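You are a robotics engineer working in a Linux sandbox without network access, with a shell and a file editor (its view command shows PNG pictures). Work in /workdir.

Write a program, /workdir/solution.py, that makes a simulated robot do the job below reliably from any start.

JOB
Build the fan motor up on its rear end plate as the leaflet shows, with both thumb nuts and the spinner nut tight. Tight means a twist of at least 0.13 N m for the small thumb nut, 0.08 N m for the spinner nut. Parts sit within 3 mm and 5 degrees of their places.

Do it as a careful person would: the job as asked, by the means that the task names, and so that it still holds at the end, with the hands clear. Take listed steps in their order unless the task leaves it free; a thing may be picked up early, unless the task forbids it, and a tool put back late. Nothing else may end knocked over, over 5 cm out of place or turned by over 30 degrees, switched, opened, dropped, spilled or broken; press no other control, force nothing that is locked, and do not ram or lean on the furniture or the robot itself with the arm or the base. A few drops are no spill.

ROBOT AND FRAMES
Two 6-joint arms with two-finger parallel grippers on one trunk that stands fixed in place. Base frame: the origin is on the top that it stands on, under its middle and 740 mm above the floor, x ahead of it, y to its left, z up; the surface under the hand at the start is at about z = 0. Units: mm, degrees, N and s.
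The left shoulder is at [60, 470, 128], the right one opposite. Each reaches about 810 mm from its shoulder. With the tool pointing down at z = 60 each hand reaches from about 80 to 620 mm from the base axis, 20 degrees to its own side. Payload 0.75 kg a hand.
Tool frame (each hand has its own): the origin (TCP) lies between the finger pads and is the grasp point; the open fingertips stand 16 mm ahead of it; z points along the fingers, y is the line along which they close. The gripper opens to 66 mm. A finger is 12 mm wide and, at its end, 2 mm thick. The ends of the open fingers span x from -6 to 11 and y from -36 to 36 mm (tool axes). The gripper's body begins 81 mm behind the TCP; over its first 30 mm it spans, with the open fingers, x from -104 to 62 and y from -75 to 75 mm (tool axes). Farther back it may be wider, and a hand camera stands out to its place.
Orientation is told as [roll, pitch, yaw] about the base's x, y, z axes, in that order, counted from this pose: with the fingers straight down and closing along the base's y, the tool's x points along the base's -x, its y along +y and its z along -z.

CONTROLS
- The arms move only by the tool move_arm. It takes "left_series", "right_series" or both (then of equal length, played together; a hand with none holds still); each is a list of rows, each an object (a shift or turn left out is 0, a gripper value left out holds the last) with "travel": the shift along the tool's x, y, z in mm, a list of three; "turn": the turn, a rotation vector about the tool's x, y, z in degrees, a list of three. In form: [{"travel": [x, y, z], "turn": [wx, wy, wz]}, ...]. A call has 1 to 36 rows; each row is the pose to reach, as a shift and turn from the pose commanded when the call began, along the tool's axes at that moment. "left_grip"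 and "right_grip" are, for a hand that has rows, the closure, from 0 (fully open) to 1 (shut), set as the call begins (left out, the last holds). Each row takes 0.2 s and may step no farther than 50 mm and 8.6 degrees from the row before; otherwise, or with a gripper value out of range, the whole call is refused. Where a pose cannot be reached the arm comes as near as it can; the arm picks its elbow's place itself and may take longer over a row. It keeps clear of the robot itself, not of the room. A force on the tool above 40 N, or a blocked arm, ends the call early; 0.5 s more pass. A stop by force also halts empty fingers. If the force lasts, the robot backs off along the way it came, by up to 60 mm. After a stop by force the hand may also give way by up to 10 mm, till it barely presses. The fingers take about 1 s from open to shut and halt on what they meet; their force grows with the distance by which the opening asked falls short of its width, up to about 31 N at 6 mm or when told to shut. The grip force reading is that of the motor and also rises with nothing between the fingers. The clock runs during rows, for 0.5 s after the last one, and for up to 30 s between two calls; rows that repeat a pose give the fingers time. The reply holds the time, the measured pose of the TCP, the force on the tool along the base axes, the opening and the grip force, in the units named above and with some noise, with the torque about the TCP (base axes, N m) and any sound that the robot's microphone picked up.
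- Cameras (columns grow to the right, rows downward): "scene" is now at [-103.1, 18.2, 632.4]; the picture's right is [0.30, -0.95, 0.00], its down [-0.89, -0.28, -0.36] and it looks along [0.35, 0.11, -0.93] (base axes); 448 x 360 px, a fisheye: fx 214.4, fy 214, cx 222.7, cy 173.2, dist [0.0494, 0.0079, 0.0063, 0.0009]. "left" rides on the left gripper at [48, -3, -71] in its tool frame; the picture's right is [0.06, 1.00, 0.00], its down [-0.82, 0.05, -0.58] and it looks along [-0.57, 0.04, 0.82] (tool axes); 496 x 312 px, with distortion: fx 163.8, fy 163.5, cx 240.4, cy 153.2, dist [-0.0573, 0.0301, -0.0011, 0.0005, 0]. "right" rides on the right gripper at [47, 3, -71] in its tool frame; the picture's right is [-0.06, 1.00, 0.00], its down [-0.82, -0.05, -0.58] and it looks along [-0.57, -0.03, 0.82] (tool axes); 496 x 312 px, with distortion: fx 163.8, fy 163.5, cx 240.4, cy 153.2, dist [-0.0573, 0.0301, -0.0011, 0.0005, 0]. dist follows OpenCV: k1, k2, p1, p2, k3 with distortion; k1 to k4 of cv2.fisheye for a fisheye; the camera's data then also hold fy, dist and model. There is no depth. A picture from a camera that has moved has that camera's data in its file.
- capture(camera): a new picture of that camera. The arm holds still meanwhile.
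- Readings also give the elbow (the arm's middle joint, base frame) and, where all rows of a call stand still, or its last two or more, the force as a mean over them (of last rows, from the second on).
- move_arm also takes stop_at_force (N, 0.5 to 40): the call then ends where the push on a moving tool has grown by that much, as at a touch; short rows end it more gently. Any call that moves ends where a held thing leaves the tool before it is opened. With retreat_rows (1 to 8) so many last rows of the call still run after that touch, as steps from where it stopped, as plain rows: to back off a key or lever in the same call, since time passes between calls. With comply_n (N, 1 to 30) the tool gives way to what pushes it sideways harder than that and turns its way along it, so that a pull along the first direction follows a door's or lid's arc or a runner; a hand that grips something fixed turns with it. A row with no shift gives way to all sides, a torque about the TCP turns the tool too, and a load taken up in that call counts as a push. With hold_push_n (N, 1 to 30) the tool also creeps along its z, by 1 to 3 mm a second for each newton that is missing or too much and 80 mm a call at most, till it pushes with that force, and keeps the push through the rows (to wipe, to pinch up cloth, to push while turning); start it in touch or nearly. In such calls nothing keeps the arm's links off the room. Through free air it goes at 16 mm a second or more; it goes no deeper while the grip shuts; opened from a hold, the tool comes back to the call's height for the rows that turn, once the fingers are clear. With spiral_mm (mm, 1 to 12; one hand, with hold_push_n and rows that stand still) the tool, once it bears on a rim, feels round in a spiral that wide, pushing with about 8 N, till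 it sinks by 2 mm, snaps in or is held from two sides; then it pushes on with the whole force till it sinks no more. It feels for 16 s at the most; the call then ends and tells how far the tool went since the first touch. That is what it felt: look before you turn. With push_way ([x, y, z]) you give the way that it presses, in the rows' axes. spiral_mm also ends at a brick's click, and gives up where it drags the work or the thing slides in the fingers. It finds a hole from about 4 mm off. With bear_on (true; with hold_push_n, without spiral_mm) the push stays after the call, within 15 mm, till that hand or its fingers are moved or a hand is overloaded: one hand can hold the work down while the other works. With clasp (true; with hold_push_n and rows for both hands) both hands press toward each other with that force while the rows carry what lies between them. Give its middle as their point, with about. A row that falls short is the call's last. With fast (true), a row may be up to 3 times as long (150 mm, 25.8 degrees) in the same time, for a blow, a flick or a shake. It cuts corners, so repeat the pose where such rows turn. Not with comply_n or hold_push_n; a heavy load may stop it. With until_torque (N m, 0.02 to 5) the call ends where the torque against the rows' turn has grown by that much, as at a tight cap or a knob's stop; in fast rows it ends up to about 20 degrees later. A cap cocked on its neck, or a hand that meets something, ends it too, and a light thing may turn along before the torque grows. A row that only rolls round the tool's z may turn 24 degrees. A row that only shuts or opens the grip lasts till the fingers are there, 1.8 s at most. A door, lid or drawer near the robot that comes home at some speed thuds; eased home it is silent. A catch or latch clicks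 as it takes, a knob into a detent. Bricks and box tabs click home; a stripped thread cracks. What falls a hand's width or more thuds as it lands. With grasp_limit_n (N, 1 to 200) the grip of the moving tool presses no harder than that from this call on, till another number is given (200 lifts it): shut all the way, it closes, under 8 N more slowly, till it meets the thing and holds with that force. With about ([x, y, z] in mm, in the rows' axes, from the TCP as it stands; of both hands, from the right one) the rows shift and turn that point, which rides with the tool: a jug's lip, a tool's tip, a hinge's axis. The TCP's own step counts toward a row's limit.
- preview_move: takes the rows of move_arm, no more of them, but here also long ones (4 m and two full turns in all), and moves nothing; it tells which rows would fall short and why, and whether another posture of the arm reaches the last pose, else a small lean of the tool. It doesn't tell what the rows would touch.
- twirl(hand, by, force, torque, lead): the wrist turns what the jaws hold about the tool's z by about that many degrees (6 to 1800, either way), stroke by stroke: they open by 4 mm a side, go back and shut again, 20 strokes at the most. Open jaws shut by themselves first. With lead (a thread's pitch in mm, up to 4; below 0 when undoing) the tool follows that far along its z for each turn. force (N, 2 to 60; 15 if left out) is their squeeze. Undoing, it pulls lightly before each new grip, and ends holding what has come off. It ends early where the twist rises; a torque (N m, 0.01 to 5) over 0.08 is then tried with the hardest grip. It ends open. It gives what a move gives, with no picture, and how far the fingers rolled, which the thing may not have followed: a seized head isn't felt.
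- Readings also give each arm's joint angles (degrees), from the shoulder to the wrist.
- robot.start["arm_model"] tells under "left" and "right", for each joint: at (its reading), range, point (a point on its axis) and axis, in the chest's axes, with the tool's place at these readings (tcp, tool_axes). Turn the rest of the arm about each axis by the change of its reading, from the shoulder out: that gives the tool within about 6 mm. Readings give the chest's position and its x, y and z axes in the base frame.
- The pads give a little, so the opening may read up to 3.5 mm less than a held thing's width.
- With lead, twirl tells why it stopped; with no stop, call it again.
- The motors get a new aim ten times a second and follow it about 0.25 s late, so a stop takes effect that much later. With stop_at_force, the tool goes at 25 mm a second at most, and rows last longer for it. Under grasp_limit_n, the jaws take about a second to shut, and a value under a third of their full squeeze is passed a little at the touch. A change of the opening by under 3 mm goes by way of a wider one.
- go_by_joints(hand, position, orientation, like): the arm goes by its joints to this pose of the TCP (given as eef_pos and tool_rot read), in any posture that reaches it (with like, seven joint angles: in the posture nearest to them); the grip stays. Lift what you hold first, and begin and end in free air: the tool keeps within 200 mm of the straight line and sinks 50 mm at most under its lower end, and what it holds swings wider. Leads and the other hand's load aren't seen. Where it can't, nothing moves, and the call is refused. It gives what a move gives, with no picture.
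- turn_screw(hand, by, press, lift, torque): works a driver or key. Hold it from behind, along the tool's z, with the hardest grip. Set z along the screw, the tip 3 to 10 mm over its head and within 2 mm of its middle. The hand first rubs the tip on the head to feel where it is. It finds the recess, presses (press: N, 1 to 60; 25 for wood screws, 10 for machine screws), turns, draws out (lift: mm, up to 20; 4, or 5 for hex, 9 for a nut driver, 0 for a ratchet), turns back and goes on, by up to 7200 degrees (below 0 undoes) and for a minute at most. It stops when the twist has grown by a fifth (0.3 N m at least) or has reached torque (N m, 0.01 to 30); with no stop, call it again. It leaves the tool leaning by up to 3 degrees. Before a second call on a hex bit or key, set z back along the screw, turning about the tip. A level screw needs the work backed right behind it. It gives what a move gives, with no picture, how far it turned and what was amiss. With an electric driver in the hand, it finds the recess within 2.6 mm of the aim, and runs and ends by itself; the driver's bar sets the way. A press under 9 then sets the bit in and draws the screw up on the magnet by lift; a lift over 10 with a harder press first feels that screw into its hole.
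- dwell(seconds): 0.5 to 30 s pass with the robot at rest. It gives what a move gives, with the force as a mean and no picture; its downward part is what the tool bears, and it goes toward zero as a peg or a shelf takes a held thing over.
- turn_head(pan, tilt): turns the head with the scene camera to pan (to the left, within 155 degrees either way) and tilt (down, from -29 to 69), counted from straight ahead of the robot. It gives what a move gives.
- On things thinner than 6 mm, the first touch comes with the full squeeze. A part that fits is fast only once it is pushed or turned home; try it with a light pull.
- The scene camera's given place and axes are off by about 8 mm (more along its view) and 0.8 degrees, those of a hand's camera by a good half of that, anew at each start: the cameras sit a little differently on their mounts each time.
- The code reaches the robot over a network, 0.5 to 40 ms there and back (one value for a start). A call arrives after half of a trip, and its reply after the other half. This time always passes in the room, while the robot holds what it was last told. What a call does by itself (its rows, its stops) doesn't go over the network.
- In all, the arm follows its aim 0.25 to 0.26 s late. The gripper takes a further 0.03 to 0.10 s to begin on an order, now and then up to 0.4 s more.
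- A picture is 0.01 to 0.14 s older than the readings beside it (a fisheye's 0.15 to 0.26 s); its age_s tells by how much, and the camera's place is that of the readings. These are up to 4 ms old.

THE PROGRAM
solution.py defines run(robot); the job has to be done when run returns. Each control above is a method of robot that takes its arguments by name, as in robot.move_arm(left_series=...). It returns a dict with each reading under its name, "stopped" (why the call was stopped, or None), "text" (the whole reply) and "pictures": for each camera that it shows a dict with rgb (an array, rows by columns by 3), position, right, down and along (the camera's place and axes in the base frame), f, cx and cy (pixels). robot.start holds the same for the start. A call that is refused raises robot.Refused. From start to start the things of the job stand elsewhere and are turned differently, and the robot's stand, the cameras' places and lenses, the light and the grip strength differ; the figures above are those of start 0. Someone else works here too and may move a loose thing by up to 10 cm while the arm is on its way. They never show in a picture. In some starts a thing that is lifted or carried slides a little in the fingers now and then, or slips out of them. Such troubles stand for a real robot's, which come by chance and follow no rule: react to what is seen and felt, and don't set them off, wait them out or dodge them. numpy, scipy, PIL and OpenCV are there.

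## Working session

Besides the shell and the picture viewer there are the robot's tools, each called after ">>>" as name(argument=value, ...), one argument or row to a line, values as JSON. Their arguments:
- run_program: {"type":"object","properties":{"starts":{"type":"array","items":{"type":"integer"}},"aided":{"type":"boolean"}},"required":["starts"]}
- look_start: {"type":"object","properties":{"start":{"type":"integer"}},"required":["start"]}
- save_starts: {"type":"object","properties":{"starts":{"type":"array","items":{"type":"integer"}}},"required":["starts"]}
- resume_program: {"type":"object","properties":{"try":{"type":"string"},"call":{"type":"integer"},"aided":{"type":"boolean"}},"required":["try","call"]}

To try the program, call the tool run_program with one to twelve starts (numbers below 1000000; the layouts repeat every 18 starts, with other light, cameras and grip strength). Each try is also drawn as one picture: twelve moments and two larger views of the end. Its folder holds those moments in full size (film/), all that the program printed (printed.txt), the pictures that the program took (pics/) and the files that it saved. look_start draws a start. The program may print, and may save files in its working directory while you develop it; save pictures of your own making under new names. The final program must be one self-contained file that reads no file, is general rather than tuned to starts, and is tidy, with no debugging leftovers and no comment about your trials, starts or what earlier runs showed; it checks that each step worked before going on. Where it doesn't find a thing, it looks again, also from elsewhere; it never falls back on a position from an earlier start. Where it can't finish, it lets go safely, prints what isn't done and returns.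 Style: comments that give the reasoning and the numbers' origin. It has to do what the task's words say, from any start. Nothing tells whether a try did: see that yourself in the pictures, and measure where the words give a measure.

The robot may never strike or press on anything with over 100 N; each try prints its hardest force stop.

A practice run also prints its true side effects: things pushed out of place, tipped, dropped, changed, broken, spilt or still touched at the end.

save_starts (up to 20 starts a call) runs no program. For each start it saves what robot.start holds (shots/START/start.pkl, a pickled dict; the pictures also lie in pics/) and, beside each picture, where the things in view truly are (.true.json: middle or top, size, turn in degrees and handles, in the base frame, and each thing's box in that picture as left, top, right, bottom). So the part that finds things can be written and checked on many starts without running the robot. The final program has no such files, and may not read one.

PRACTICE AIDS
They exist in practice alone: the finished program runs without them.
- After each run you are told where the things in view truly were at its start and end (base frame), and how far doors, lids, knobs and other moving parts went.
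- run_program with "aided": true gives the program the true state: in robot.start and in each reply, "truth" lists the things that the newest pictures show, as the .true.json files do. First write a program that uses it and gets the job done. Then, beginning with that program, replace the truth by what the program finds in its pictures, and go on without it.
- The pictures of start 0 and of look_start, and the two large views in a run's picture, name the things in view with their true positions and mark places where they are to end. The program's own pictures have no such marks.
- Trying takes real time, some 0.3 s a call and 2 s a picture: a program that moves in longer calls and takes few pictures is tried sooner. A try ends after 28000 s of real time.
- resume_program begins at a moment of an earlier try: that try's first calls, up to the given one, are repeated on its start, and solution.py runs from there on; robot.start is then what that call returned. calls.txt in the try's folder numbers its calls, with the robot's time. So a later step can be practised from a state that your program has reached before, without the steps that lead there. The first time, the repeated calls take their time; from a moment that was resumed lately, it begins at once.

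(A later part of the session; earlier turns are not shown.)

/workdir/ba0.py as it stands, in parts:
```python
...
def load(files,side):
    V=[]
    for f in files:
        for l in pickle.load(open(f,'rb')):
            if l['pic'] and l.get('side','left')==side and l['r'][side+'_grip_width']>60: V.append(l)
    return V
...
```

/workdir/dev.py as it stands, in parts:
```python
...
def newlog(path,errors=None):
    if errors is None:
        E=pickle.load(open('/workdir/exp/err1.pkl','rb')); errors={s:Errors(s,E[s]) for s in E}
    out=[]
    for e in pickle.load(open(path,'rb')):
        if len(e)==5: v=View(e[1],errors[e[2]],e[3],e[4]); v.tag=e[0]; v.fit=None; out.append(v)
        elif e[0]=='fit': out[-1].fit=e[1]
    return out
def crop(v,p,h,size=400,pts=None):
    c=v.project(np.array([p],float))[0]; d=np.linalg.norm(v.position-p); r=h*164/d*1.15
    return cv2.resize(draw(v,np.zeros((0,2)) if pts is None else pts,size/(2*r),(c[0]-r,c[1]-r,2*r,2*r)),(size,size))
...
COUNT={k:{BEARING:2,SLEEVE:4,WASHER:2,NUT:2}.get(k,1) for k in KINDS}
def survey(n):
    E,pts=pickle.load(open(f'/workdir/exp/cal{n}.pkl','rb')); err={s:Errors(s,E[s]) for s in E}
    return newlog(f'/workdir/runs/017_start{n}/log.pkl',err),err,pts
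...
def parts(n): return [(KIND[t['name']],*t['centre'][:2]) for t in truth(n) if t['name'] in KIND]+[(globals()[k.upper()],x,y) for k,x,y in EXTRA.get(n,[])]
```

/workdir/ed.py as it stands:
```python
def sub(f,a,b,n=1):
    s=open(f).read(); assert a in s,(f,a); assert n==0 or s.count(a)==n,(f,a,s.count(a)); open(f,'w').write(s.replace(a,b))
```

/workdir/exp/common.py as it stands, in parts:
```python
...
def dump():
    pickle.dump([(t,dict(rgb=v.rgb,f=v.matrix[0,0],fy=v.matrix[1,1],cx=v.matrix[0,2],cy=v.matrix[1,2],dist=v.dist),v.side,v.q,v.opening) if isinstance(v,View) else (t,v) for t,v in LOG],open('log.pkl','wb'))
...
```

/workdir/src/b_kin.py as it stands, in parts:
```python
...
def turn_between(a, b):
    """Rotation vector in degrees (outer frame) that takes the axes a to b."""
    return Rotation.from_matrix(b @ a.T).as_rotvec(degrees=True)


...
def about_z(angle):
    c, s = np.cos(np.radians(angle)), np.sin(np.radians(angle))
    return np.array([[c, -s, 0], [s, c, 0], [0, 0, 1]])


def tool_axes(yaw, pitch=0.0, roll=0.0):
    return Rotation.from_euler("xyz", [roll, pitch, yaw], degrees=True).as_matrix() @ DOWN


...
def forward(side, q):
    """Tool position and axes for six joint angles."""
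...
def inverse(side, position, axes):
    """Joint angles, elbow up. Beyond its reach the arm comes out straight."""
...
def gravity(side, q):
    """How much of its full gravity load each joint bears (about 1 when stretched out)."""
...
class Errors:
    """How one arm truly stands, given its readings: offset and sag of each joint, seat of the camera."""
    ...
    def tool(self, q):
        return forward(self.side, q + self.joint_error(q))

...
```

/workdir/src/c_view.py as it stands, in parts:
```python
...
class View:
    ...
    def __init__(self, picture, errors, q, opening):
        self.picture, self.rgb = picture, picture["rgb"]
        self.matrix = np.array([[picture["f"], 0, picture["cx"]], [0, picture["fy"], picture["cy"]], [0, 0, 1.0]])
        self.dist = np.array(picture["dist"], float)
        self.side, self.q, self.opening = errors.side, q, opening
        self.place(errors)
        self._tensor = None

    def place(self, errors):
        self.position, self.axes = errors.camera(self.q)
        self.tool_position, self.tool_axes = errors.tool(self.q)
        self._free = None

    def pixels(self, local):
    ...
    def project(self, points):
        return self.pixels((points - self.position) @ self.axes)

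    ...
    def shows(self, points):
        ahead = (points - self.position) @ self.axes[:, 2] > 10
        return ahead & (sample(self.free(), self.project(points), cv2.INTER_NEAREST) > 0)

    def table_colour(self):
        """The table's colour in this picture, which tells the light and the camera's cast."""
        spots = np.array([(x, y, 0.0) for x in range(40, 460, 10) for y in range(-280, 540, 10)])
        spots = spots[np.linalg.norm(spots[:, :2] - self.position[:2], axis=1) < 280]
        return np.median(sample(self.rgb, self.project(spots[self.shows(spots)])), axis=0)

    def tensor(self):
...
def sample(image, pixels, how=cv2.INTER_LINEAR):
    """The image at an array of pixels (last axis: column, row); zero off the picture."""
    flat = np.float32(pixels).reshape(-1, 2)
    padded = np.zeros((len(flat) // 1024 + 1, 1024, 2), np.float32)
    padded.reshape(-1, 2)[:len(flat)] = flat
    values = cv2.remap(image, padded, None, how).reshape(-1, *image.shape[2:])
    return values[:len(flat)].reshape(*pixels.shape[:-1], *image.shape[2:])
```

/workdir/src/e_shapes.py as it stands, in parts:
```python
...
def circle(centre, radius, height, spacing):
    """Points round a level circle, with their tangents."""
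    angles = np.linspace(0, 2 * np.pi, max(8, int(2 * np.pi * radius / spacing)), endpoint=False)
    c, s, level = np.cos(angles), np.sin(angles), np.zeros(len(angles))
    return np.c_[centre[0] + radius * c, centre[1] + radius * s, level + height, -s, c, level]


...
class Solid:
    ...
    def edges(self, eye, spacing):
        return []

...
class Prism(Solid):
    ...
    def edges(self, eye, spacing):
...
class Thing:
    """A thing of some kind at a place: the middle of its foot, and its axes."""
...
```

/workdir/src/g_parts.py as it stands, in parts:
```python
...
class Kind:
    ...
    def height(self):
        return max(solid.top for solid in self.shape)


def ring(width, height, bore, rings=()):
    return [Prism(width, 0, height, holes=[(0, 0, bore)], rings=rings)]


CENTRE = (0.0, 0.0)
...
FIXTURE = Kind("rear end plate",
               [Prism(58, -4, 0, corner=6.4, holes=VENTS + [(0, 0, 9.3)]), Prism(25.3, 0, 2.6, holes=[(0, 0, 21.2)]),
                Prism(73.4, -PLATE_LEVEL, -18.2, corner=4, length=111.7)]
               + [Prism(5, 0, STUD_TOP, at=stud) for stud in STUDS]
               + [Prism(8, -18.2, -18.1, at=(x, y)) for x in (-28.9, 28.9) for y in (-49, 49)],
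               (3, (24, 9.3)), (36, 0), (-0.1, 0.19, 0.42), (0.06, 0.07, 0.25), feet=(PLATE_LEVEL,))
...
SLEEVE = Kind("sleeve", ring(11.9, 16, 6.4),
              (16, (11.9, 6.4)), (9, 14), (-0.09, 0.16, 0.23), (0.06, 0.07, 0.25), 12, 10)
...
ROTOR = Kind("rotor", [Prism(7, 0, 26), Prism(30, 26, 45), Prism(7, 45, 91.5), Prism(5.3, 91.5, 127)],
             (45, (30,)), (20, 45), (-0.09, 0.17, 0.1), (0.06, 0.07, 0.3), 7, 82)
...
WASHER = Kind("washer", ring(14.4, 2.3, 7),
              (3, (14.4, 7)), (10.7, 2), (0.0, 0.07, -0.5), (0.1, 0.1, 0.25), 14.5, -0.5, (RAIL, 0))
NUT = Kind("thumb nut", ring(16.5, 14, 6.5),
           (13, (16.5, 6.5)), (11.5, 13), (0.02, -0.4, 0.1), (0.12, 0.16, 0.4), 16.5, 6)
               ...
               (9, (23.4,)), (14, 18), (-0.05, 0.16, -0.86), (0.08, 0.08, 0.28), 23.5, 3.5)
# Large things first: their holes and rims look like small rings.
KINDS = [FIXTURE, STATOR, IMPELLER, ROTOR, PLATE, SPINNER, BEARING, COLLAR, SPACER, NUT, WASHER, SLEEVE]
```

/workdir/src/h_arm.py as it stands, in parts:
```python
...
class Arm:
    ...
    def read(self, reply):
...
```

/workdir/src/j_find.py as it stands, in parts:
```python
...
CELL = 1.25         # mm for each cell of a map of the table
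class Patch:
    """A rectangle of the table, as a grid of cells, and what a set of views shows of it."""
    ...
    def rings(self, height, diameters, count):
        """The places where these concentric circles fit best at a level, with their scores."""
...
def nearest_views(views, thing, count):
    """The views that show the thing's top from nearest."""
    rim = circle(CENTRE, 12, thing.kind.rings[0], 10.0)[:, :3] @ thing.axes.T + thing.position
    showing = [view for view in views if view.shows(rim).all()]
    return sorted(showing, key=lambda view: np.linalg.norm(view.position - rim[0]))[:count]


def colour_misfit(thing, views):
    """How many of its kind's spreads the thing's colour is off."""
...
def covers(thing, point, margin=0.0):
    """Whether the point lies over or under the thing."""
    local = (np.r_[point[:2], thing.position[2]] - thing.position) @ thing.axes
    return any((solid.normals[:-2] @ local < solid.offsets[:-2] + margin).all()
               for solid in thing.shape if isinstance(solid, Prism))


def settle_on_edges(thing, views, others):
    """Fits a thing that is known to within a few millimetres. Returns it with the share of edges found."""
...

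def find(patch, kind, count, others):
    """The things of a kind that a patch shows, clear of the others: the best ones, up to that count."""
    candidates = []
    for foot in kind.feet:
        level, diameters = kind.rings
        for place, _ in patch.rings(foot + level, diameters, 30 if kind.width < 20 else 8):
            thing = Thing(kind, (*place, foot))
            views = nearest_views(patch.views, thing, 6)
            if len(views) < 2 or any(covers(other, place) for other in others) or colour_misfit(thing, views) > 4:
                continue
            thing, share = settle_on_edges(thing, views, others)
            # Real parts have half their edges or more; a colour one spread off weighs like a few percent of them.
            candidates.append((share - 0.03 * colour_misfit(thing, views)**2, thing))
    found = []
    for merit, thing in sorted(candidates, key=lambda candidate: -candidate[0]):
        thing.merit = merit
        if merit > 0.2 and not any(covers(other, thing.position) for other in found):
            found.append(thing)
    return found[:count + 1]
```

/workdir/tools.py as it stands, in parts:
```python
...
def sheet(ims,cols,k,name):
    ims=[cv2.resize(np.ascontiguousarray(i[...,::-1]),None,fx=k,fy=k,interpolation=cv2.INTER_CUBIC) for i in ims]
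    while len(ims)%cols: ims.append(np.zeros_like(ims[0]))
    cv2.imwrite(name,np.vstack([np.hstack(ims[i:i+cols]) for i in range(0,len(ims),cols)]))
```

```bash
cd /workdir; grep "^free\|^on\|^rev\|^spinner on" runs/020_start1/printed.txt | cut -c1-250; python - <<'E'
from dev import *
E,_=pickle.load(open('exp/cal1.pkl','rb')); V=newlog('runs/020_start1/log.pkl',{s:Errors(s,E[s]) for s in E})
S=[v for v in V if v.tag=='side']
sheet([crop(v,(308,83,135),55) for v in S[:12]],4,.8,'v/a.png')
E
```

```text
spinner on tip [308.71  79.93 150.3 ] rot [-0.37  0.  ] F [2.2, -2.2, 9.8] w 22.9 30.9 t 297.5 
on q5 143 tcp [  0.41  -0.32 120.02] m -0.05 |  rotor -171 z21 peller 166 z118 er nut 145 z147 
free push3 q5 48 tcp [ -0.64   0.44 120.06] m 0.09 |  rotor 154 z21 peller 132 z118 er nut 50 z147 
free push3 q5 -48 tcp [ -0.58   0.13 119.74] m 0.06 |  rotor 153 z21 peller 130 z116 er nut -47 z147 
free push3 q5 -144 tcp [ -0.48   0.16 119.55] m 0.14 |  rotor 140 z21 peller 118 z117 er nut -142 z146 
rev q5 143 tcp [ -0.55   0.13 120.13] m -0.06 |  rotor 142 z21 peller 120 z118 er nut 145 z147 
free push3 q5 48 tcp [ -0.34   0.11 119.92] m 0.12 |  rotor 134 z21 peller 112 z118 er nut 50 z147 
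free push3 q5 -48 tcp [ -0.46   0.   119.62] m 0.1 |  rotor 126 z21 peller 104 z117 er nut -46 z147 
free push3 q5 -144 tcp [ -0.76   0.32 119.23] m 0.1 |  rotor 95 z21 peller 73 z117 er nut -142 z146 
rev q5 143 tcp [ -0.34   0.93 119.82] m -0.05 |  rotor 97 z21 peller 76 z118 er nut 145 z147 
```

View /workdir/v/a.png

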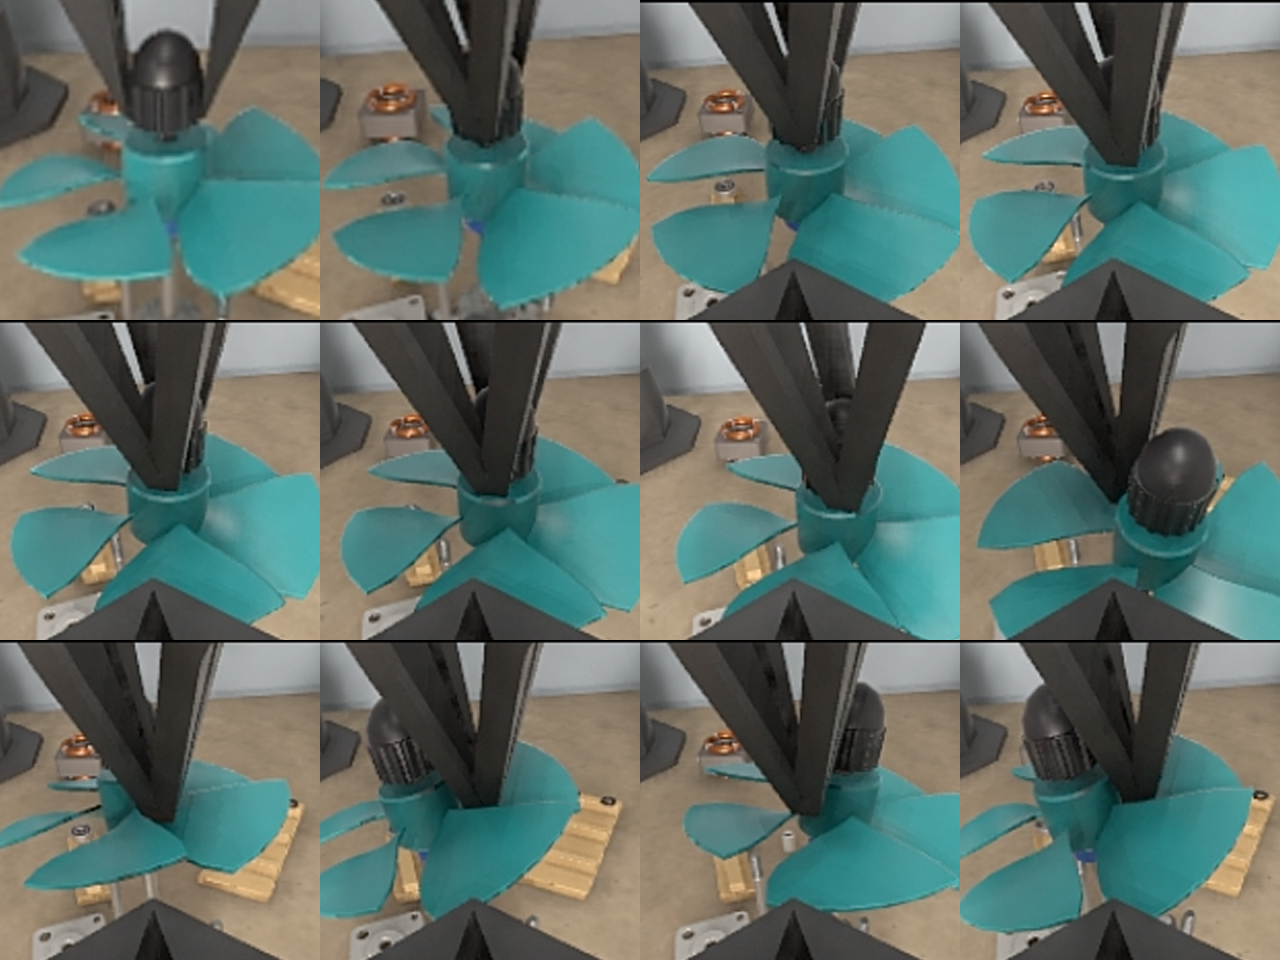

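```bash
cd /workdir
grep -n "tighten\|^[0-9]* w \|^0:" runs/015_start1/printed.txt | cut -c1-700 | head -30
python - <<'E'
from dev import *
rows=[]
for n in range(18):
    for k,x,y in parts(n):
        dl,dr=np.hypot(x-60,y-470),np.hypot(x-60,y+470)
        if min(dl,dr)>545 or (k is ROTOR and dl>520) or np.hypot(x,y)<125 or min(dl,dr)<200: rows.append('%d %s(%d,%d) L%d R%d'%(n,k.name[-6:],x,y,dl,dr))
print('; '.join(rows))
E
```

```text
176:0 w 14.5 off [ -0.73   2.33 -10.35] [3.2, -3.5, 5.3] t 571.8 
177:8 w 16.5 off [-0.34  0.86 -2.39] [-1.0, 2.6, 0.1] t 628.6 
178:16 w 16.5 off [ 0.06 -0.08 -1.44] [2.0, -4.5, 2.3] t 677.5 
179:24 w 16.4 off [ 0.42 -2.33 -2.2 ] [-1.1, -0.4, -0.2] t 734.4 
180:32 w 15.6 off [ 0.12 -0.63  0.84] [2.0, -5.1, 1.1] t 784.7 
181:40 w 16.1 off [ 0.01  0.08 -1.54] [2.0, -6.8, 0.5] t 835.8 
182:48 w 16.3 off [-0.06  0.3   1.29] [-0.2, -1.1, 0.1] t 886.0 
183:56 w 16.5 off [-0.01  0.07 -0.33] [1.6, -4.7, -0.6] t 937.3 
184:0:68 m0.15 1:67 m0.06 2:67 m0.07 3:67 m0.09 4:67 m0.09 5:67 m0.09 6:68 m0.05 7:67 m0.06 8:67 m0.07 9:68 m0.07 10:67 m0.09 11:68 m0.08 12:67 m0.11 13:67 m0.10 14:68 m0.09 15:67 m0.09 16:67 m0.05 17:68 m0.10 18:67 m0.10 19:68 m0.05 20:67 m0.10 21:67 m0.09 22:67 m0.13 23:67 m0.04 24:67 m0.08 25:67 m0.08 26:68 m0.07 27:67 m0.08 28:67 m0.08 29:67 m0.10 30:67 m0.10 31:67 m0.04 32:67 m0.07 33:68 m0.07 34:67 m0.06 35:67 m0.12 36:67 m0.11 37:67 m0.12 38:67 m0.11 39:67 m0.11 40:67 m0.11 41:67 m0.09 42:67 m0.08 43:68 m0.12 44:67 m0.11 45:67 m0.11 46:67 m0.13 47:67 m0.08 48:67 m0.04 49:67 m0.07 50:67 m0.07 51:67 m0.10 52:67 m0.12 53:67 m0.08 54:67 m0.05 55:68 m0.15 56:67 m0.14 57:68 m0.07 58:67 m0.0
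185:tighten 200 30.8 2.6:0.13 5.5:0.15 8.5:0.15 12.0:0.14 14.7:0.12 17.6:0.12 20.8:0.16 23.5:0.15 26.7:0.15 29.3:0.16 32.6:0.15 35.8:0.18 38.9:0.20 41.3:0.21 44.6:0.24 47.3:0.23 50.3:0.26 53.5:0.22 56.3:0.26 59.8:0.24
201:0 w 5.7 off [-0.5   0.61 -5.51] [-2.3, 1.2, 4.0] t 1074.4 
202:8 w 5.7 off [-1.38  4.85 -2.45] [1.6, -1.3, 1.5] t 1132.5 
203:15 w 5.7 off [-2.02  5.92 -2.16] [1.5, -2.1, 0.1] t 1186.5 stopped in row 4 (left hand): the held thing left the tool; the commanded pose is now the measured one
204:0:67 m0.15 1:67 m0.12 2:67 m0.15 3:67 m0.15 4:67 m0.17 5:67 m0.15 6:67 m0.09 7:68 m0.10 8:67 m0.08 9:67 m0.16 10:67 m0.14 11:67 m0.15 12:67 m0.15 13:67 m0.14 14:67 m0.08 15:66 m-0.10
205:tighten 15 16.1 2.3:0.15 5.1:0.16 8.2:0.11 11.1:0.16 14.2:0.12 17.5:0.14 20.5:0.09 23.3:0.13 26.4:0.12 29.5:0.11 32.4:0.10 35.3:0.17 38.6:0.11 41.5:0.14 44.6:0.15 47.3:0.13 50.5:0.08 53.6:0.11 56.4:0.12 59.2:0.13
253:0 w 23.1 off [ 1.26  0.65 -6.34] [1.4, -4.8, 4.6] t 1398.5 
254:0:68 m0.11 1:67 m0.03 2:67 m0.07 3:67 m0.04 4:67 m0.10 5:68 m0.03
255:0 w 23.2 off [ 0.75  0.2  -1.79] [-0.8, -1.2, -0.5] t 1442.3 
256:0:67 m0.09 1:68 m0.06 2:67 m0.11 3:68 m0.10 4:68 m0.07 5:68 m0.08
257:0 w 23.4 off [-0.27  0.73 -0.11] [2.0, -4.7, 0.3] t 1486.6 
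258:0:67 m0.08 1:67 m0.07 2:67 m0.04 3:68 m0.09 4:67 m0.05 5:67 m0.06
0 rotor(343,-190) L718 R398; 0 collar(437,11) L593 R611; 1 stator(233,408) L183 R894; 1 spacer(460,46) L582 R652; 1 er nut(113,-5) L477 R468; 2 stator(389,3) L571 R576; 3 stator(72,290) L180 R760; 3  plate(221,481) L161 R964; 3 peller(382,9) L562 R577; 4 rotor(102,52) L420 R523; 5 sleeve(390,35) L546 R603; 5 stator(110,33) L439 R505; 5 mb nut(433,48) L563 R638; 6 rotor(365,-1) L561 R559; 7 rotor(310,-189) L704 R376; 7 collar(434,39) L570 R631; 9 mb nut(460,90) L551 R688; 10 spacer(445,62) L560 R656; 11 rotor(139,-147) L622 R332; 12 sleeve(209,440) L151 R922; 12 stator(105,328) L148 R799; 12 rotor(40,-122) L592 R348; 13 rotor(151,-335) L810 R162; 15 sleeve(391,33) L548 R602; 15 rotor(111,38) L435 R510; 16 collar(431,-47) L636 R562; 17 stator(178,327) L185 R805; 17 mb nut(109,41) L431 R513
```

```bash
cd /workdir && python - <<'E'
from dev import *
ims=[]
for n in (17,9):
    V,err,pts=survey(n); p=Patch(V,(20,-200),(560,420)); t=time.time()
    E=[abs(p.edges(h)) for h in (9,17,26)]; print(time.time()-t)
    im=np.uint8(np.clip(np.dstack(E)*400,0,255))
    for q in pts[pts[:,2]>35]:
        c=(q[:2]-p.low)/CELL; cv2.circle(im,(int(c[1]),int(c[0])),1,(255,255,0),-1)
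    ims.append(im[::-1,::-1])
sheet(ims,2,1.4,'v/a.png')
E
```

```text
3.170072317123413
3.1987385749816895
```

View /workdir/v/a.png

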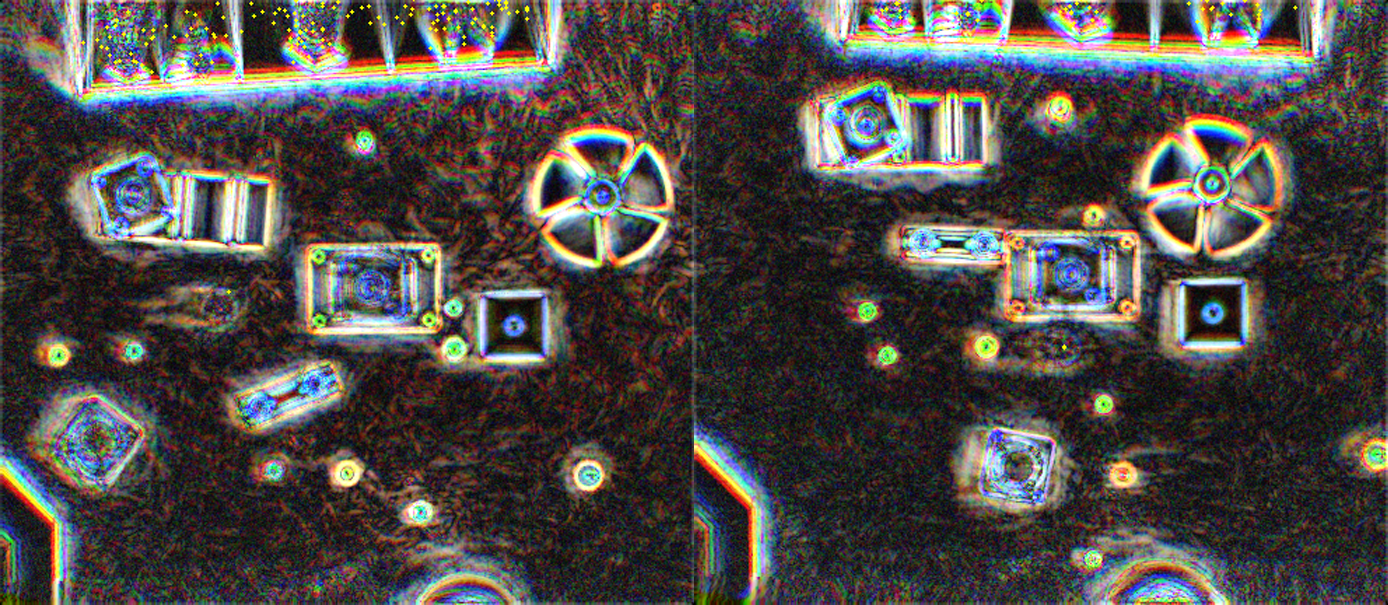

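```bash
cd /workdir
sed -n 1,25p exp/arm1.py; cat exp/base.py | head -22; ls runs/00[3-9]_start1/*.pkl; python - <<'E'
import pickle,glob
for f in sorted(glob.glob('/workdir/runs/00[2-9]_start1/*.pkl')):
    L=pickle.load(open(f,'rb')); e=L[0]
    print(f,len(L),list(e.keys()) if isinstance(e,dict) else [type(x).__name__ for x in e])
E
```

```text
import numpy as np, cv2, pickle, time
from scipy.spatial.transform import Rotation as Rot
R0=np.diag([-1.,1,-1])
def rpy(r,p,y): return Rot.from_euler('xyz',[r,p,y],degrees=True).as_matrix()@R0
def rx(a): c,s=np.cos(a),np.sin(a); return np.array([[1,0,0],[0,c,-s],[0,s,c]])
def ry(a): c,s=np.cos(a),np.sin(a); return np.array([[c,0,s],[0,1,0],[-s,0,c]])
def rz(a): c,s=np.cos(a),np.sin(a); return np.array([[c,-s,0],[s,c,0],[0,0,1]])
UP=np.array([59.55,0,300.]); FORE=300.; HAND=200.
def fk(q,side,hand=HAND):
    """q in degrees (6); signs as read"""
    s=1 if side=='left' else -1; q=np.radians(q)
    R=rz(-s*q[0])@ry(q[1]); p=np.array([60,470*s,128.])+R@UP
    R=R@ry(q[2]); p=p+R[:,2]*FORE
    R=R@rz(-s*q[3])@ry(q[4])@rz(-s*q[5])
    return p+R[:,2]*hand,R
def ik(p,R,side,hand=HAND):
    s=1 if side=='left' else -1
    w=p-R[:,2]*hand-[60,470*s,128.]; a=np.arctan2(w[1],w[0]); r=np.hypot(w[0],w[1]); D=np.linalg.norm(w); U=np.linalg.norm(UP); o=np.arctan2(UP[0],UP[2])
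    q1=np.arctan2(r,w[2])-np.arccos(np.clip((U*U+D*D-FORE**2)/(2*U*D),-1,1))-o
    q2=np.arccos(np.clip((D*D-U*U-FORE**2)/(2*U*FORE),-1,1))+o
    M=(rz(a)@ry(q1+q2)).T@R
    q3=np.arctan2(M[1,2],M[0,2]); q4=np.arccos(M[2,2]); q5=np.arctan2(M[2,1],-M[2,0])
    return np.degrees([-s*a,q1,q2,-s*q3,q4,-s*q5])
def jac(q,side):
    p,R=fk(q,side); J=np.zeros((6,6))
import numpy as np, cv2, pickle, time
from scipy.spatial.transform import Rotation as Rot
R0=np.diag([-1.,1,-1])
def rpy(r,p,y): return Rot.from_euler('xyz',[r,p,y],degrees=True).as_matrix()@R0
class Arm:
    def __init__(s,robot,side):
        s.robot=robot; s.side=side; s.r=robot.start
        s.p=np.array(s.r[side+'_eef_pos'],float); s.R=rpy(*s.r[side+'_tool_rot'])
    def pos(s): return np.array(s.r[s.side+'_eef_pos'],float)
    def rot(s): return rpy(*s.r[s.side+'_tool_rot'])
    def go(s,p=None,R=None,grip=None,step=40,hold=0,**kw):
        p=s.p if p is None else np.array(p,float); R=s.R if R is None else R
        d=s.R.T@(p-s.p); w=Rot.from_matrix(s.R.T@R).as_rotvec(degrees=True)
        n=int(max(1,np.ceil(np.linalg.norm(d)/step),np.ceil(np.linalg.norm(w)/8)))
        rows=[{'travel':list(map(float,d*min(i,n)/n)),'turn':list(map(float,w*min(i,n)/n))} for i in range(1,n+1+hold)]
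        a={s.side+'_series':rows}
        if grip is not None: a[s.side+'_grip']=grip
        s.r=s.robot.move_arm(**a,**kw); s.p,s.R=p,R
        return s.r
    def cap(s): 
        s.r=s.robot.capture(camera=s.side); return s.r['pictures'][s.side]
runs/003_start1/log.pkl
runs/004_start1/log.pkl
runs/005_start1/log.pkl
runs/006_start1/log.pkl
runs/006_start1/moves.pkl
/workdir/runs/003_start1/log.pkl 15 ['str', 'dict']
/workdir/runs/004_start1/log.pkl 167 ['tag', 'cmd', 'cmdR', 'r', 'pic']
/workdir/runs/005_start1/log.pkl 89 ['tag', 'side', 'r', 'pic']
/workdir/runs/006_start1/log.pkl 26 ['tag', 'side', 'r', 'pic']
/workdir/runs/006_start1/moves.pkl 3 ['dict', 'dict', 'dict', 'dict', 'dict', 'dict', 'dict', 'dict', 'dict', 'dict', 'dict', 'dict', 'dict', 'dict', 'dict', 'dict', 'dict', 'dict', 'dict', 'dict', 'dict', 'dict', 'dict', 'dict', 'dict', 'dict', 'dict', 'dict', 'dict', 'dict', 'dict', 'dict', 'dict', 'dict', 'dict', 'dict', 'dict', 'dict', 'dict', 'dict', 'dict', 'dict', 'dict', 'dict', 'dict', 'dict', 'dict', 'dict', 'dict', 'dict', 'dict', 'dict', 'dict', 'dict', 'dict', 'dict', 'dict', 'dict', 'dict', 'dict', 'dict', 'dict', 'dict', 'dict', 'dict', 'dict', 'dict', 'dict', 'dict', 'dict', 'dict', 'dict', 'dict', 'dict', 'dict', 'dict', 'dict', 'dict', 'dict', 'dict', 'dict', 'dict', 'dict', 'dict', 'dict', 'dict', 'dict', 'dict', 'dict', 'dict', 'dict', 'dict', 'dict', 'dict', 'dict', 'dict']
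```

```bash
cd /workdir && python - <<'E'
from dev import *
L=pickle.load(open('runs/004_start1/log.pkl','rb'))
def jac(side,q):
    p,A=forward(side,q); J=np.zeros((6,6))
    for i in range(6):
        p2,A2=forward(side,q+0.01*np.eye(6)[i]); J[i]=np.r_[(p2-p)/1000,np.radians(turn_between(A,A2))]/np.radians(.01)
    return J
X=[];T=[];G=[]
for l in L:
    r=l['r']; o=r['left_tool_rot']; q=inverse('left',np.array(r['left_eef_pos']),tool_axes(o[2],o[1],o[0])); qc=inverse('left',np.array(l['cmd']),l['cmdR'])
    if r['stopped']: continue
    g=gravity('left',q)
    X.append(qc-q+np.array([0,.45,.45,0,0,0])*g); T.append(jac('left',q)@np.r_[r['left_force'],r['left_moment']]); G.append(g)
X,T,G=map(np.array,(X,T,G)); ok=(abs(X)<3).all(1); X,T,G=X[ok],T[ok],G[ok]; print(len(X))
for j in range(6):
    A=np.c_[T[:,j],np.ones(len(X)),G[:,j]]; c=np.linalg.lstsq(A,X[:,j],rcond=None)[0]; print(j,'deg/Nm %.3f off %.3f g %.3f'%tuple(c),'sd lead %.3f res %.3f'%(X[:,j].std(),(X[:,j]-A@c).std()),'tau sd %.2f'%T[:,j].std())
E
```

```text
167
0 deg/Nm -0.408 off -0.212 g 0.000 sd lead 0.247 res 0.226 tau sd 0.24
1 deg/Nm 0.301 off -0.279 g -0.138 sd lead 0.583 res 0.559 tau sd 0.54
2 deg/Nm -0.267 off -18.523 g 19.206 sd lead 0.449 res 0.219 tau sd 1.57
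3 deg/Nm -0.003 off 0.001 g 57.465 sd lead 0.052 res 0.003 tau sd 0.12
4 deg/Nm 0.111 off -0.334 g -7.244 sd lead 0.180 res 0.151 tau sd 1.07
5 deg/Nm -5.470 off -0.246 g 0.000 sd lead 0.395 res 0.165 tau sd 0.07
```

```bash
cd /workdir && python - <<'E'
from ed import sub
sub('src/c_view.py','''        self.place(errors)
        self._tensor = None
''','''        self._free = self._table = self._tensor = None
        self.place(errors)
''')
sub('src/c_view.py','''errors.tool(self.q)
        self._free = None
''','''errors.tool(self.q)
        self._free = None
''')
sub('src/c_view.py','''        spots = np.array([(x, y, 0.0) for x in range(40, 460, 10) for y in range(-280, 540, 10)])
        spots = spots[np.linalg.norm(spots[:, :2] - self.position[:2], axis=1) < 280]
        return np.median(sample(self.rgb, self.project(spots[self.shows(spots)])), axis=0)
''','''        if self._table is None:
            spots = np.array([(x, y, 0.0) for x in range(40, 460, 10) for y in range(-280, 540, 10)])
            spots = spots[np.linalg.norm(spots[:, :2] - self.position[:2], axis=1) < 280]
            self._table = np.median(sample(self.rgb, self.project(spots[self.shows(spots)])), axis=0)
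        return self._table
''')
s=open('src/j_find.py').read()
s=s[:s.index('def find(')]+'''def find(patch, kinds, known):
    """The things of these kinds that a patch shows, apart from those known, each with its merit."""
    found = []
    # Large things go first, since their holes and rims look like small rings.
    for group in [[kind] for kind in kinds if kind.large] + [[kind for kind in kinds if not kind.large]]:
        others, candidates = known + [thing for _, thing in found], []
        for kind in group:
            level, diameters = kind.rings
            for foot in kind.feet:
                for place, score in patch.rings(foot + level, diameters, 6 if kind.large else 30):
                    thing = Thing(kind, (*place, foot))
                    if any(covers(other, place) for other in others):
                        continue
                    views = nearest_views(patch.views, thing, 6)
                    if len(views) < 2 or colour_misfit(thing, views) > 3.5:
                        continue
                    near = [other for other in others if np.linalg.norm(other.position[:2] - place) < 110]
                    thing, share = settle_on_edges(thing, views, near)
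                    # Real parts show half their edges or more; a colour one spread off weighs like 3 % of them.
                    candidates.append((share - 0.03 * colour_misfit(thing, views)**2, thing))
                    LOGF.append((kind.name, score, candidates[-1][0], thing.position))
        for merit, thing in sorted(candidates, key=lambda candidate: -candidate[0]):
            if merit > 0.28 and not any(covers(other, thing.position, 2) for _, other in found):
                found.append((merit, thing))
                if thing.kind.large:
                    break
    return found
LOGF=[]
'''
open('src/j_find.py','w').write(s)
sub('src/g_parts.py','''        return max(solid.top for solid in self.shape)
''','''        return max(solid.top for solid in self.shape)

    @property
    def large(self):
        return self.height > 25 or self.width > 25
''')
sub('src/g_parts.py','''# Large things first: their holes and rims look like small rings.
''','')
E
cat > t5.py <<'E'
from dev import *
import cProfile,pstats
for n in map(int,sys.argv[1:]):
    V,err,pts=survey(n); T=parts(n); t=time.time(); LOGF.clear()
    p=Patch(V,(-40,-440),(620,600))
    if len(sys.argv)==2:
        pr=cProfile.Profile(); F=pr.runcall(find,p,KINDS,[]); pstats.Stats(pr).sort_stats('cumtime').print_stats(16)
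    else: F=find(p,KINDS,[])
    out=[]
    for k in KINDS:
        f=[(m,th) for m,th in F if th.kind is k]
        out.append(k.name[-6:]+':'+','.join(('' if any(x[0] is k and np.linalg.norm(th.position[:2]-x[1:])<14 for x in T) or k is FIXTURE else '?(%d,%d,%d)'%tuple(th.position))+'%d'%(100*m) for m,th in f)+('MISSING' if len(f)<COUNT[k] else ''))
    print(n,'t %.0f'%(time.time()-t),len(LOGF),*out,flush=True); pickle.dump((LOGF,[(m,th.kind.name,th.position,th.axes) for m,th in F]),open(f'exp/cand{n}.pkl','wb'))
E
OMP_NUM_THREADS=1 python t5.py 1 | cut -c1-150 | tail -24
```

```text
   Ordered by: cumulative time
   List reduced from 224 to 16 due to restriction <16>

   ncalls  tottime  percall  cumtime  percall filename:lineno(function)
        1    0.014    0.014   45.215   45.215 /workdir/src/j_find.py:105(find)
       96    0.004    0.000   28.137    0.293 /workdir/src/j_find.py:89(settle_on_edges)
     3044    0.667    0.000   21.501    0.007 /workdir/src/e_shapes.py:148(edges)
       20    0.308    0.015   16.337    0.817 /workdir/src/f_edges.py:69(search)
       16    0.019    0.001   13.923    0.870 /workdir/src/j_find.py:51(rings)
       16    6.603    0.413   12.799    0.800 /workdir/src/j_find.py:36(edges)
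      105    0.363    0.003   11.795    0.112 /workdir/src/f_edges.py:38(fit)
     6229    1.180    0.000   10.495    0.002 /workdir/src/e_shapes.py:64(edges)
     5428    0.305    0.000    8.807    0.002 /workdir/src/e_shapes.py:144(hides)
    22162    4.864    0.000    8.197    0.000 /workdir/src/e_shapes.py:26(blocks)
    33246    1.138    0.000    6.096    0.000 /workdir/src/e_shapes.py:5(circle)
    22933    0.679    0.000    4.985    0.000 /workdir/src/c_view.py:46(project)
      360    0.009    0.000    4.746    0.013 /workdir/src/j_find.py:41(<genexpr>)
      351    0.425    0.001    4.737    0.013 /workdir/src/j_find.py:19(flattened)
    22933    2.748    0.000    4.307    0.000 /workdir/src/c_view.py:35(pixels)


1 t 45 96  plate:71 stator:55 peller:71 rotor:49  plate:78 er nut:84 earing:60,56 collar:79 spacer:62 mb nut:81,69 washer:70,67,?(386,-404,17)46,?(272
```

```bash
cd /workdir && export OMP_NUM_THREADS=1 OPENBLAS_NUM_THREADS=1; (python t5.py 0 1 2 4 6 9 > /tmp/a.txt &  python t5.py 10 12 13 14 16 17 > /tmp/b.txt; wait); cat /tmp/a.txt /tmp/b.txt
```

```text
0 t 39 102  plate:63 stator:54 peller:56 rotor:45  plate:78 er nut:71 earing:59,50 collar:77 spacer:55 mb nut:70,64 washer:70,67,?(378,-408,18)38 sleeve:78,69,69,66,?(530,-63,1)30
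1 t 40 96  plate:71 stator:55 peller:71 rotor:49  plate:78 er nut:84 earing:60,56 collar:79 spacer:62 mb nut:81,69 washer:70,67,?(386,-404,17)46,?(272,-405,18)32 sleeve:70,69,68,68
2 t 39 104  plate:64 stator:51 peller:88 rotor:50  plate:72 er nut:73 earing:57,51 collar:72 spacer:35 mb nut:66,?(77,-175,0)52 washer:82,64 sleeve:?(130,-51,0)62,62,61,60,?(514,96,0)32
4 t 41 97  plate:69 stator:54 peller:88 rotor:53  plate:69 er nut:83 earing:50,37 collar:83 spacer:46 mb nut:74,73 washer:64,62,?(390,-403,18)44,?(275,-405,17)37 sleeve:72,58,56,54,?(516,102,1)37
6 t 36 100  plate:69 stator:57 peller:85 rotor:57  plate:77 er nut:75 earing:62,62,?(521,242,16)29,?(537,249,16)28 collar:82 spacer:59 mb nut:67MISSING washer:78,73 sleeve:74,?(61,206,0)70,69,65
9 t 39 118  plate:73 stator:56 peller:94 rotor:50  plate:68 er nut:83 earing:65,62 collar:?(135,36,0)84 spacer:49 mb nut:74,53,?(419,236,1)35,?(419,188,0)33 washer:?(197,54,1)35,?(241,247,0)35,?(60,61,16)32 sleeve:68MISSING
10 t 33 113  plate:70 stator:51 peller:64 rotor:53  plate:82 er nut:77 earing:59,52 collar:84 spacer:60 mb nut:72,69,?(400,298,2)31 washer:66,61,?(382,-407,18)46 sleeve:77,74,72,70
12 t 39 104  plate:66 stator:41 peller:83 rotor:65  plate:79 er nut:81 earing:53,47 collar:?(98,8,0)83 spacer:62 mb nut:?(166,162,0)73,73 washer:69,69,?(519,297,16)44,?(331,-413,16)38 sleeve:75,?(155,76,0)67,65MISSING
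13 t 27 110  plate:66 stator:52 peller:87 rotor:63  plate:83 er nut:68 earing:63,62 collar:80 spacer:60 mb nut:73,65 washer:71,70 sleeve:75,70,70,?(87,-60,0)66
14 t 36 105  plate:66 stator:57 peller:77 rotor:51  plate:83 er nut:81 earing:62,50 collar:88 spacer:?(120,145,0)58 mb nut:75,42,?(367,0,0)30,?(347,44,0)29 washer:69,65 sleeve:75,70,67,57,?(463,96,0)31
16 t 44 107  plate:67 stator:51 peller:80 rotor:41  plate:75 er nut:79 earing:52,47 collar:83 spacer:65 mb nut:78,?(148,122,0)72 washer:69MISSING sleeve:76,72,67,66,?(491,-43,0)29
17 t 32 108  plate:67 stator:53 peller:92 rotor:36  plate:77 er nut:80 earing:58,46 collar:53 spacer:55 mb nut:52,42 washer:?(204,-418,1)37MISSING sleeve:71,66,65,44,?(510,20,0)29
numpy/_core/fromnumeric.py:3860: RuntimeWarning: Mean of empty slice.
  return _methods._mean(a, axis=axis, dtype=dtype,
numpy/_core/_methods.py:136: RuntimeWarning: invalid value encountered in divide
  ret = um.true_divide(
```

```bash
cd /workdir && cat > t6.py <<'E'
from dev import *
for n in map(int,sys.argv[1:]):
    V,err,pts=survey(n); p=Patch(V,(-40,-440),(620,600)); T=parts(n)+{9:[(SLEEVE,59,62)]}.get(n,[])
    for k in (SLEEVE,NUT,WASHER):
      for foot in k.feet[:1]:
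        R=p.rings(foot+k.rings[0],k.rings[1],200)
        for kk,x,y in T:
            if kk is not k: continue
            i=min(range(len(R)),key=lambda i:np.linalg.norm(R[i][0]-(x,y))); th=Thing(k,(*R[i][0],foot)); vs=nearest_views(V,th,6)
            d,h=k.paint; P=circle(CENTRE,d/2,h,2.)[:,:3]+th.position
            r,g,b=np.median([np.log((sample(v.rgb,v.project(P)).mean(0)+8)/(v.table_colour()+8)) for v in vs],axis=0)
            t2,sh=settle_on_edges(th,vs,[])
            print(n,k.name,(x,y),R[i][0],'rank',i,'score %.2f'%R[i][1],'30th %.2f'%R[30][1],'views',len(vs),'col',np.array([r-g,b-g,(r+g+b)/3]),'misfit %.1f %.1f'%(colour_misfit(th,vs),colour_misfit(t2,vs)),'share %.2f'%sh)
E
export OMP_NUM_THREADS=1 OPENBLAS_NUM_THREADS=1; (python t6.py 9 17 > /tmp/a.txt &  python t6.py 12 14 > /tmp/b.txt; wait); cat /tmp/a.txt /tmp/b.txt
```

```text
9 sleeve (194.0, 53.0) [198.75  53.75] rank 0 score 0.75 30th 0.28 views 6 col [-0.08  0.17  0.18] misfit 0.3 0.5 share 0.69
9 sleeve (239.0, 246.0) [241.25 246.25] rank 1 score 0.70 30th 0.28 views 6 col [-0.09  0.17  0.2 ] misfit 0.2 0.3 share 0.80
9 sleeve (278.0, 263.0) [281.25 265.  ] rank 2 score 0.69 30th 0.28 views 6 col [-0.08  0.16  0.16] misfit 0.3 0.3 share 0.69
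9 sleeve (59, 62) [60.  62.5] rank 4 score 0.66 30th 0.28 views 5 col [-0.06  0.09 -0.1 ] misfit 1.7 1.7 share 0.70
9 thumb nut (246.0, 157.0) [250.   158.75] rank 0 score 0.73 30th 0.21 views 6 col [-0.11 -0.25  0.25] misfit 1.5 1.5 share 0.81
9 thumb nut (460.0, 90.0) [465.   92.5] rank 1 score 0.68 30th 0.21 views 6 col [ 0.12 -0.47 -0.21] misfit 1.2 1.2 share 0.58
9 washer (458, 283) [457.5 290. ] rank 5 score 0.53 30th 0.27 views 6 col [-0.1   0.16  0.14] misfit 2.9 3.0 share 0.25
9 washer (421, 282) [426.25 281.25] rank 178 score 0.12 30th 0.27 views 6 col [-0.07  0.16  0.23] misfit 3.1 3.4 share 0.18
17 sleeve (148.0, 172.0) [138.75 175.  ] rank 12 score 0.44 30th 0.23 views 6 col [-0.07  0.1  -0.09] misfit 1.5 1.4 share 0.50
17 sleeve (440.0, 87.0) [435.    93.75] rank 6 score 0.57 30th 0.23 views 6 col [-0.05  0.12  0.14] misfit 0.9 0.9 share 0.68
17 sleeve (291.0, 9.0) [285.  15.] rank 8 score 0.56 30th 0.23 views 6 col [-0.08  0.14  0.13] misfit 0.6 0.5 share 0.72
17 sleeve (256.0, 295.0) [246.25 300.  ] rank 9 score 0.49 30th 0.23 views 6 col [-0.08  0.12 -0.  ] misfit 1.1 0.6 share 0.67
17 thumb nut (255.0, 9.0) [247.5  15. ] rank 2 score 0.53 30th 0.18 views 6 col [ 0.08 -0.52 -0.21] misfit 1.2 1.2 share 0.57
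17 thumb nut (109, 41) [101.25  45.  ] rank 3 score 0.51 30th 0.18 views 6 col [ 0.12 -0.59 -0.35] misfit 1.9 1.7 share 0.51
17 washer (371, 300) [385.  297.5] rank 46 score 0.21 30th 0.24 views 6 col [-0.09  0.14  0.21] misfit 3.1 3.1 share 0.27
12 sleeve (209.0, 440.0) [220.   436.25] rank 2 score 0.71 30th 0.26 views 6 col [-0.07  0.1  -0.09] misfit 1.6 1.5 share 0.71
12 sleeve (354.0, 116.0) [361.25 111.25] rank 1 score 0.71 30th 0.26 views 6 col [-0.1   0.15  0.15] misfit 0.4 0.3 share 0.76
12 sleeve (512, 305) [513.75 306.25] rank 52 score 0.21 30th 0.26 views 6 col [ 0.08 -0.08 -0.37] misfit 5.1 5.1 share 0.21
12 thumb nut (300.0, -37.0) [305. -40.] rank 0 score 0.76 30th 0.21 views 6 col [-0.08 -0.16  0.3 ] misfit 1.8 1.8 share 0.83
12 washer (384.0, 278.0) [378.75 271.25] rank 27 score 0.25 30th 0.24 views 6 col [ 0.1  -0.13 -0.01] misfit 3.0 2.9 share 0.35
12 washer (348.0, 272.0) [357.5 267.5] rank 1 score 0.64 30th 0.24 views 6 col [-0.01  0.08 -0.33] misfit 0.7 0.7 share 0.71
14 sleeve (433.0, 300.0) [433.75 301.25] rank 5 score 0.53 30th 0.26 views 6 col [-0.08  0.13  0.11] misfit 0.7 0.5 share 0.58
14 sleeve (127.0, -49.0) [127.5  -48.75] rank 0 score 0.69 30th 0.26 views 6 col [-0.07  0.18  0.33] misfit 0.6 0.6 share 0.72
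14 sleeve (268.0, 235.0) [268.75 236.25] rank 1 score 0.65 30th 0.26 views 6 col [-0.09  0.16  0.33] misfit 0.4 0.4 share 0.76
14 sleeve (187.0, 277.0) [188.75 277.5 ] rank 4 score 0.59 30th 0.26 views 6 col [-0.08  0.15  0.16] misfit 0.3 0.5 share 0.68
14 thumb nut (29.0, -157.0) [  28.75 -156.25] rank 3 score 0.54 30th 0.21 views 6 col [ 0.12 -0.47 -0.49] misfit 1.8 1.9 share 0.54
14 thumb nut (280.0, -42.0) [280.  -42.5] rank 0 score 0.74 30th 0.21 views 6 col [ 0.01 -0.26  0.3 ] misfit 1.0 1.0 share 0.79
14 washer (363.0, 105.0) [362.5 105. ] rank 2 score 0.55 30th 0.22 views 6 col [ 0.06 -0.03 -0.62] misfit 1.3 1.4 share 0.75
14 washer (331.0, 89.0) [331.25  88.75] rank 1 score 0.56 30th 0.22 views 6 col [-0.01  0.13 -0.41] misfit 0.7 0.9 share 0.68
```

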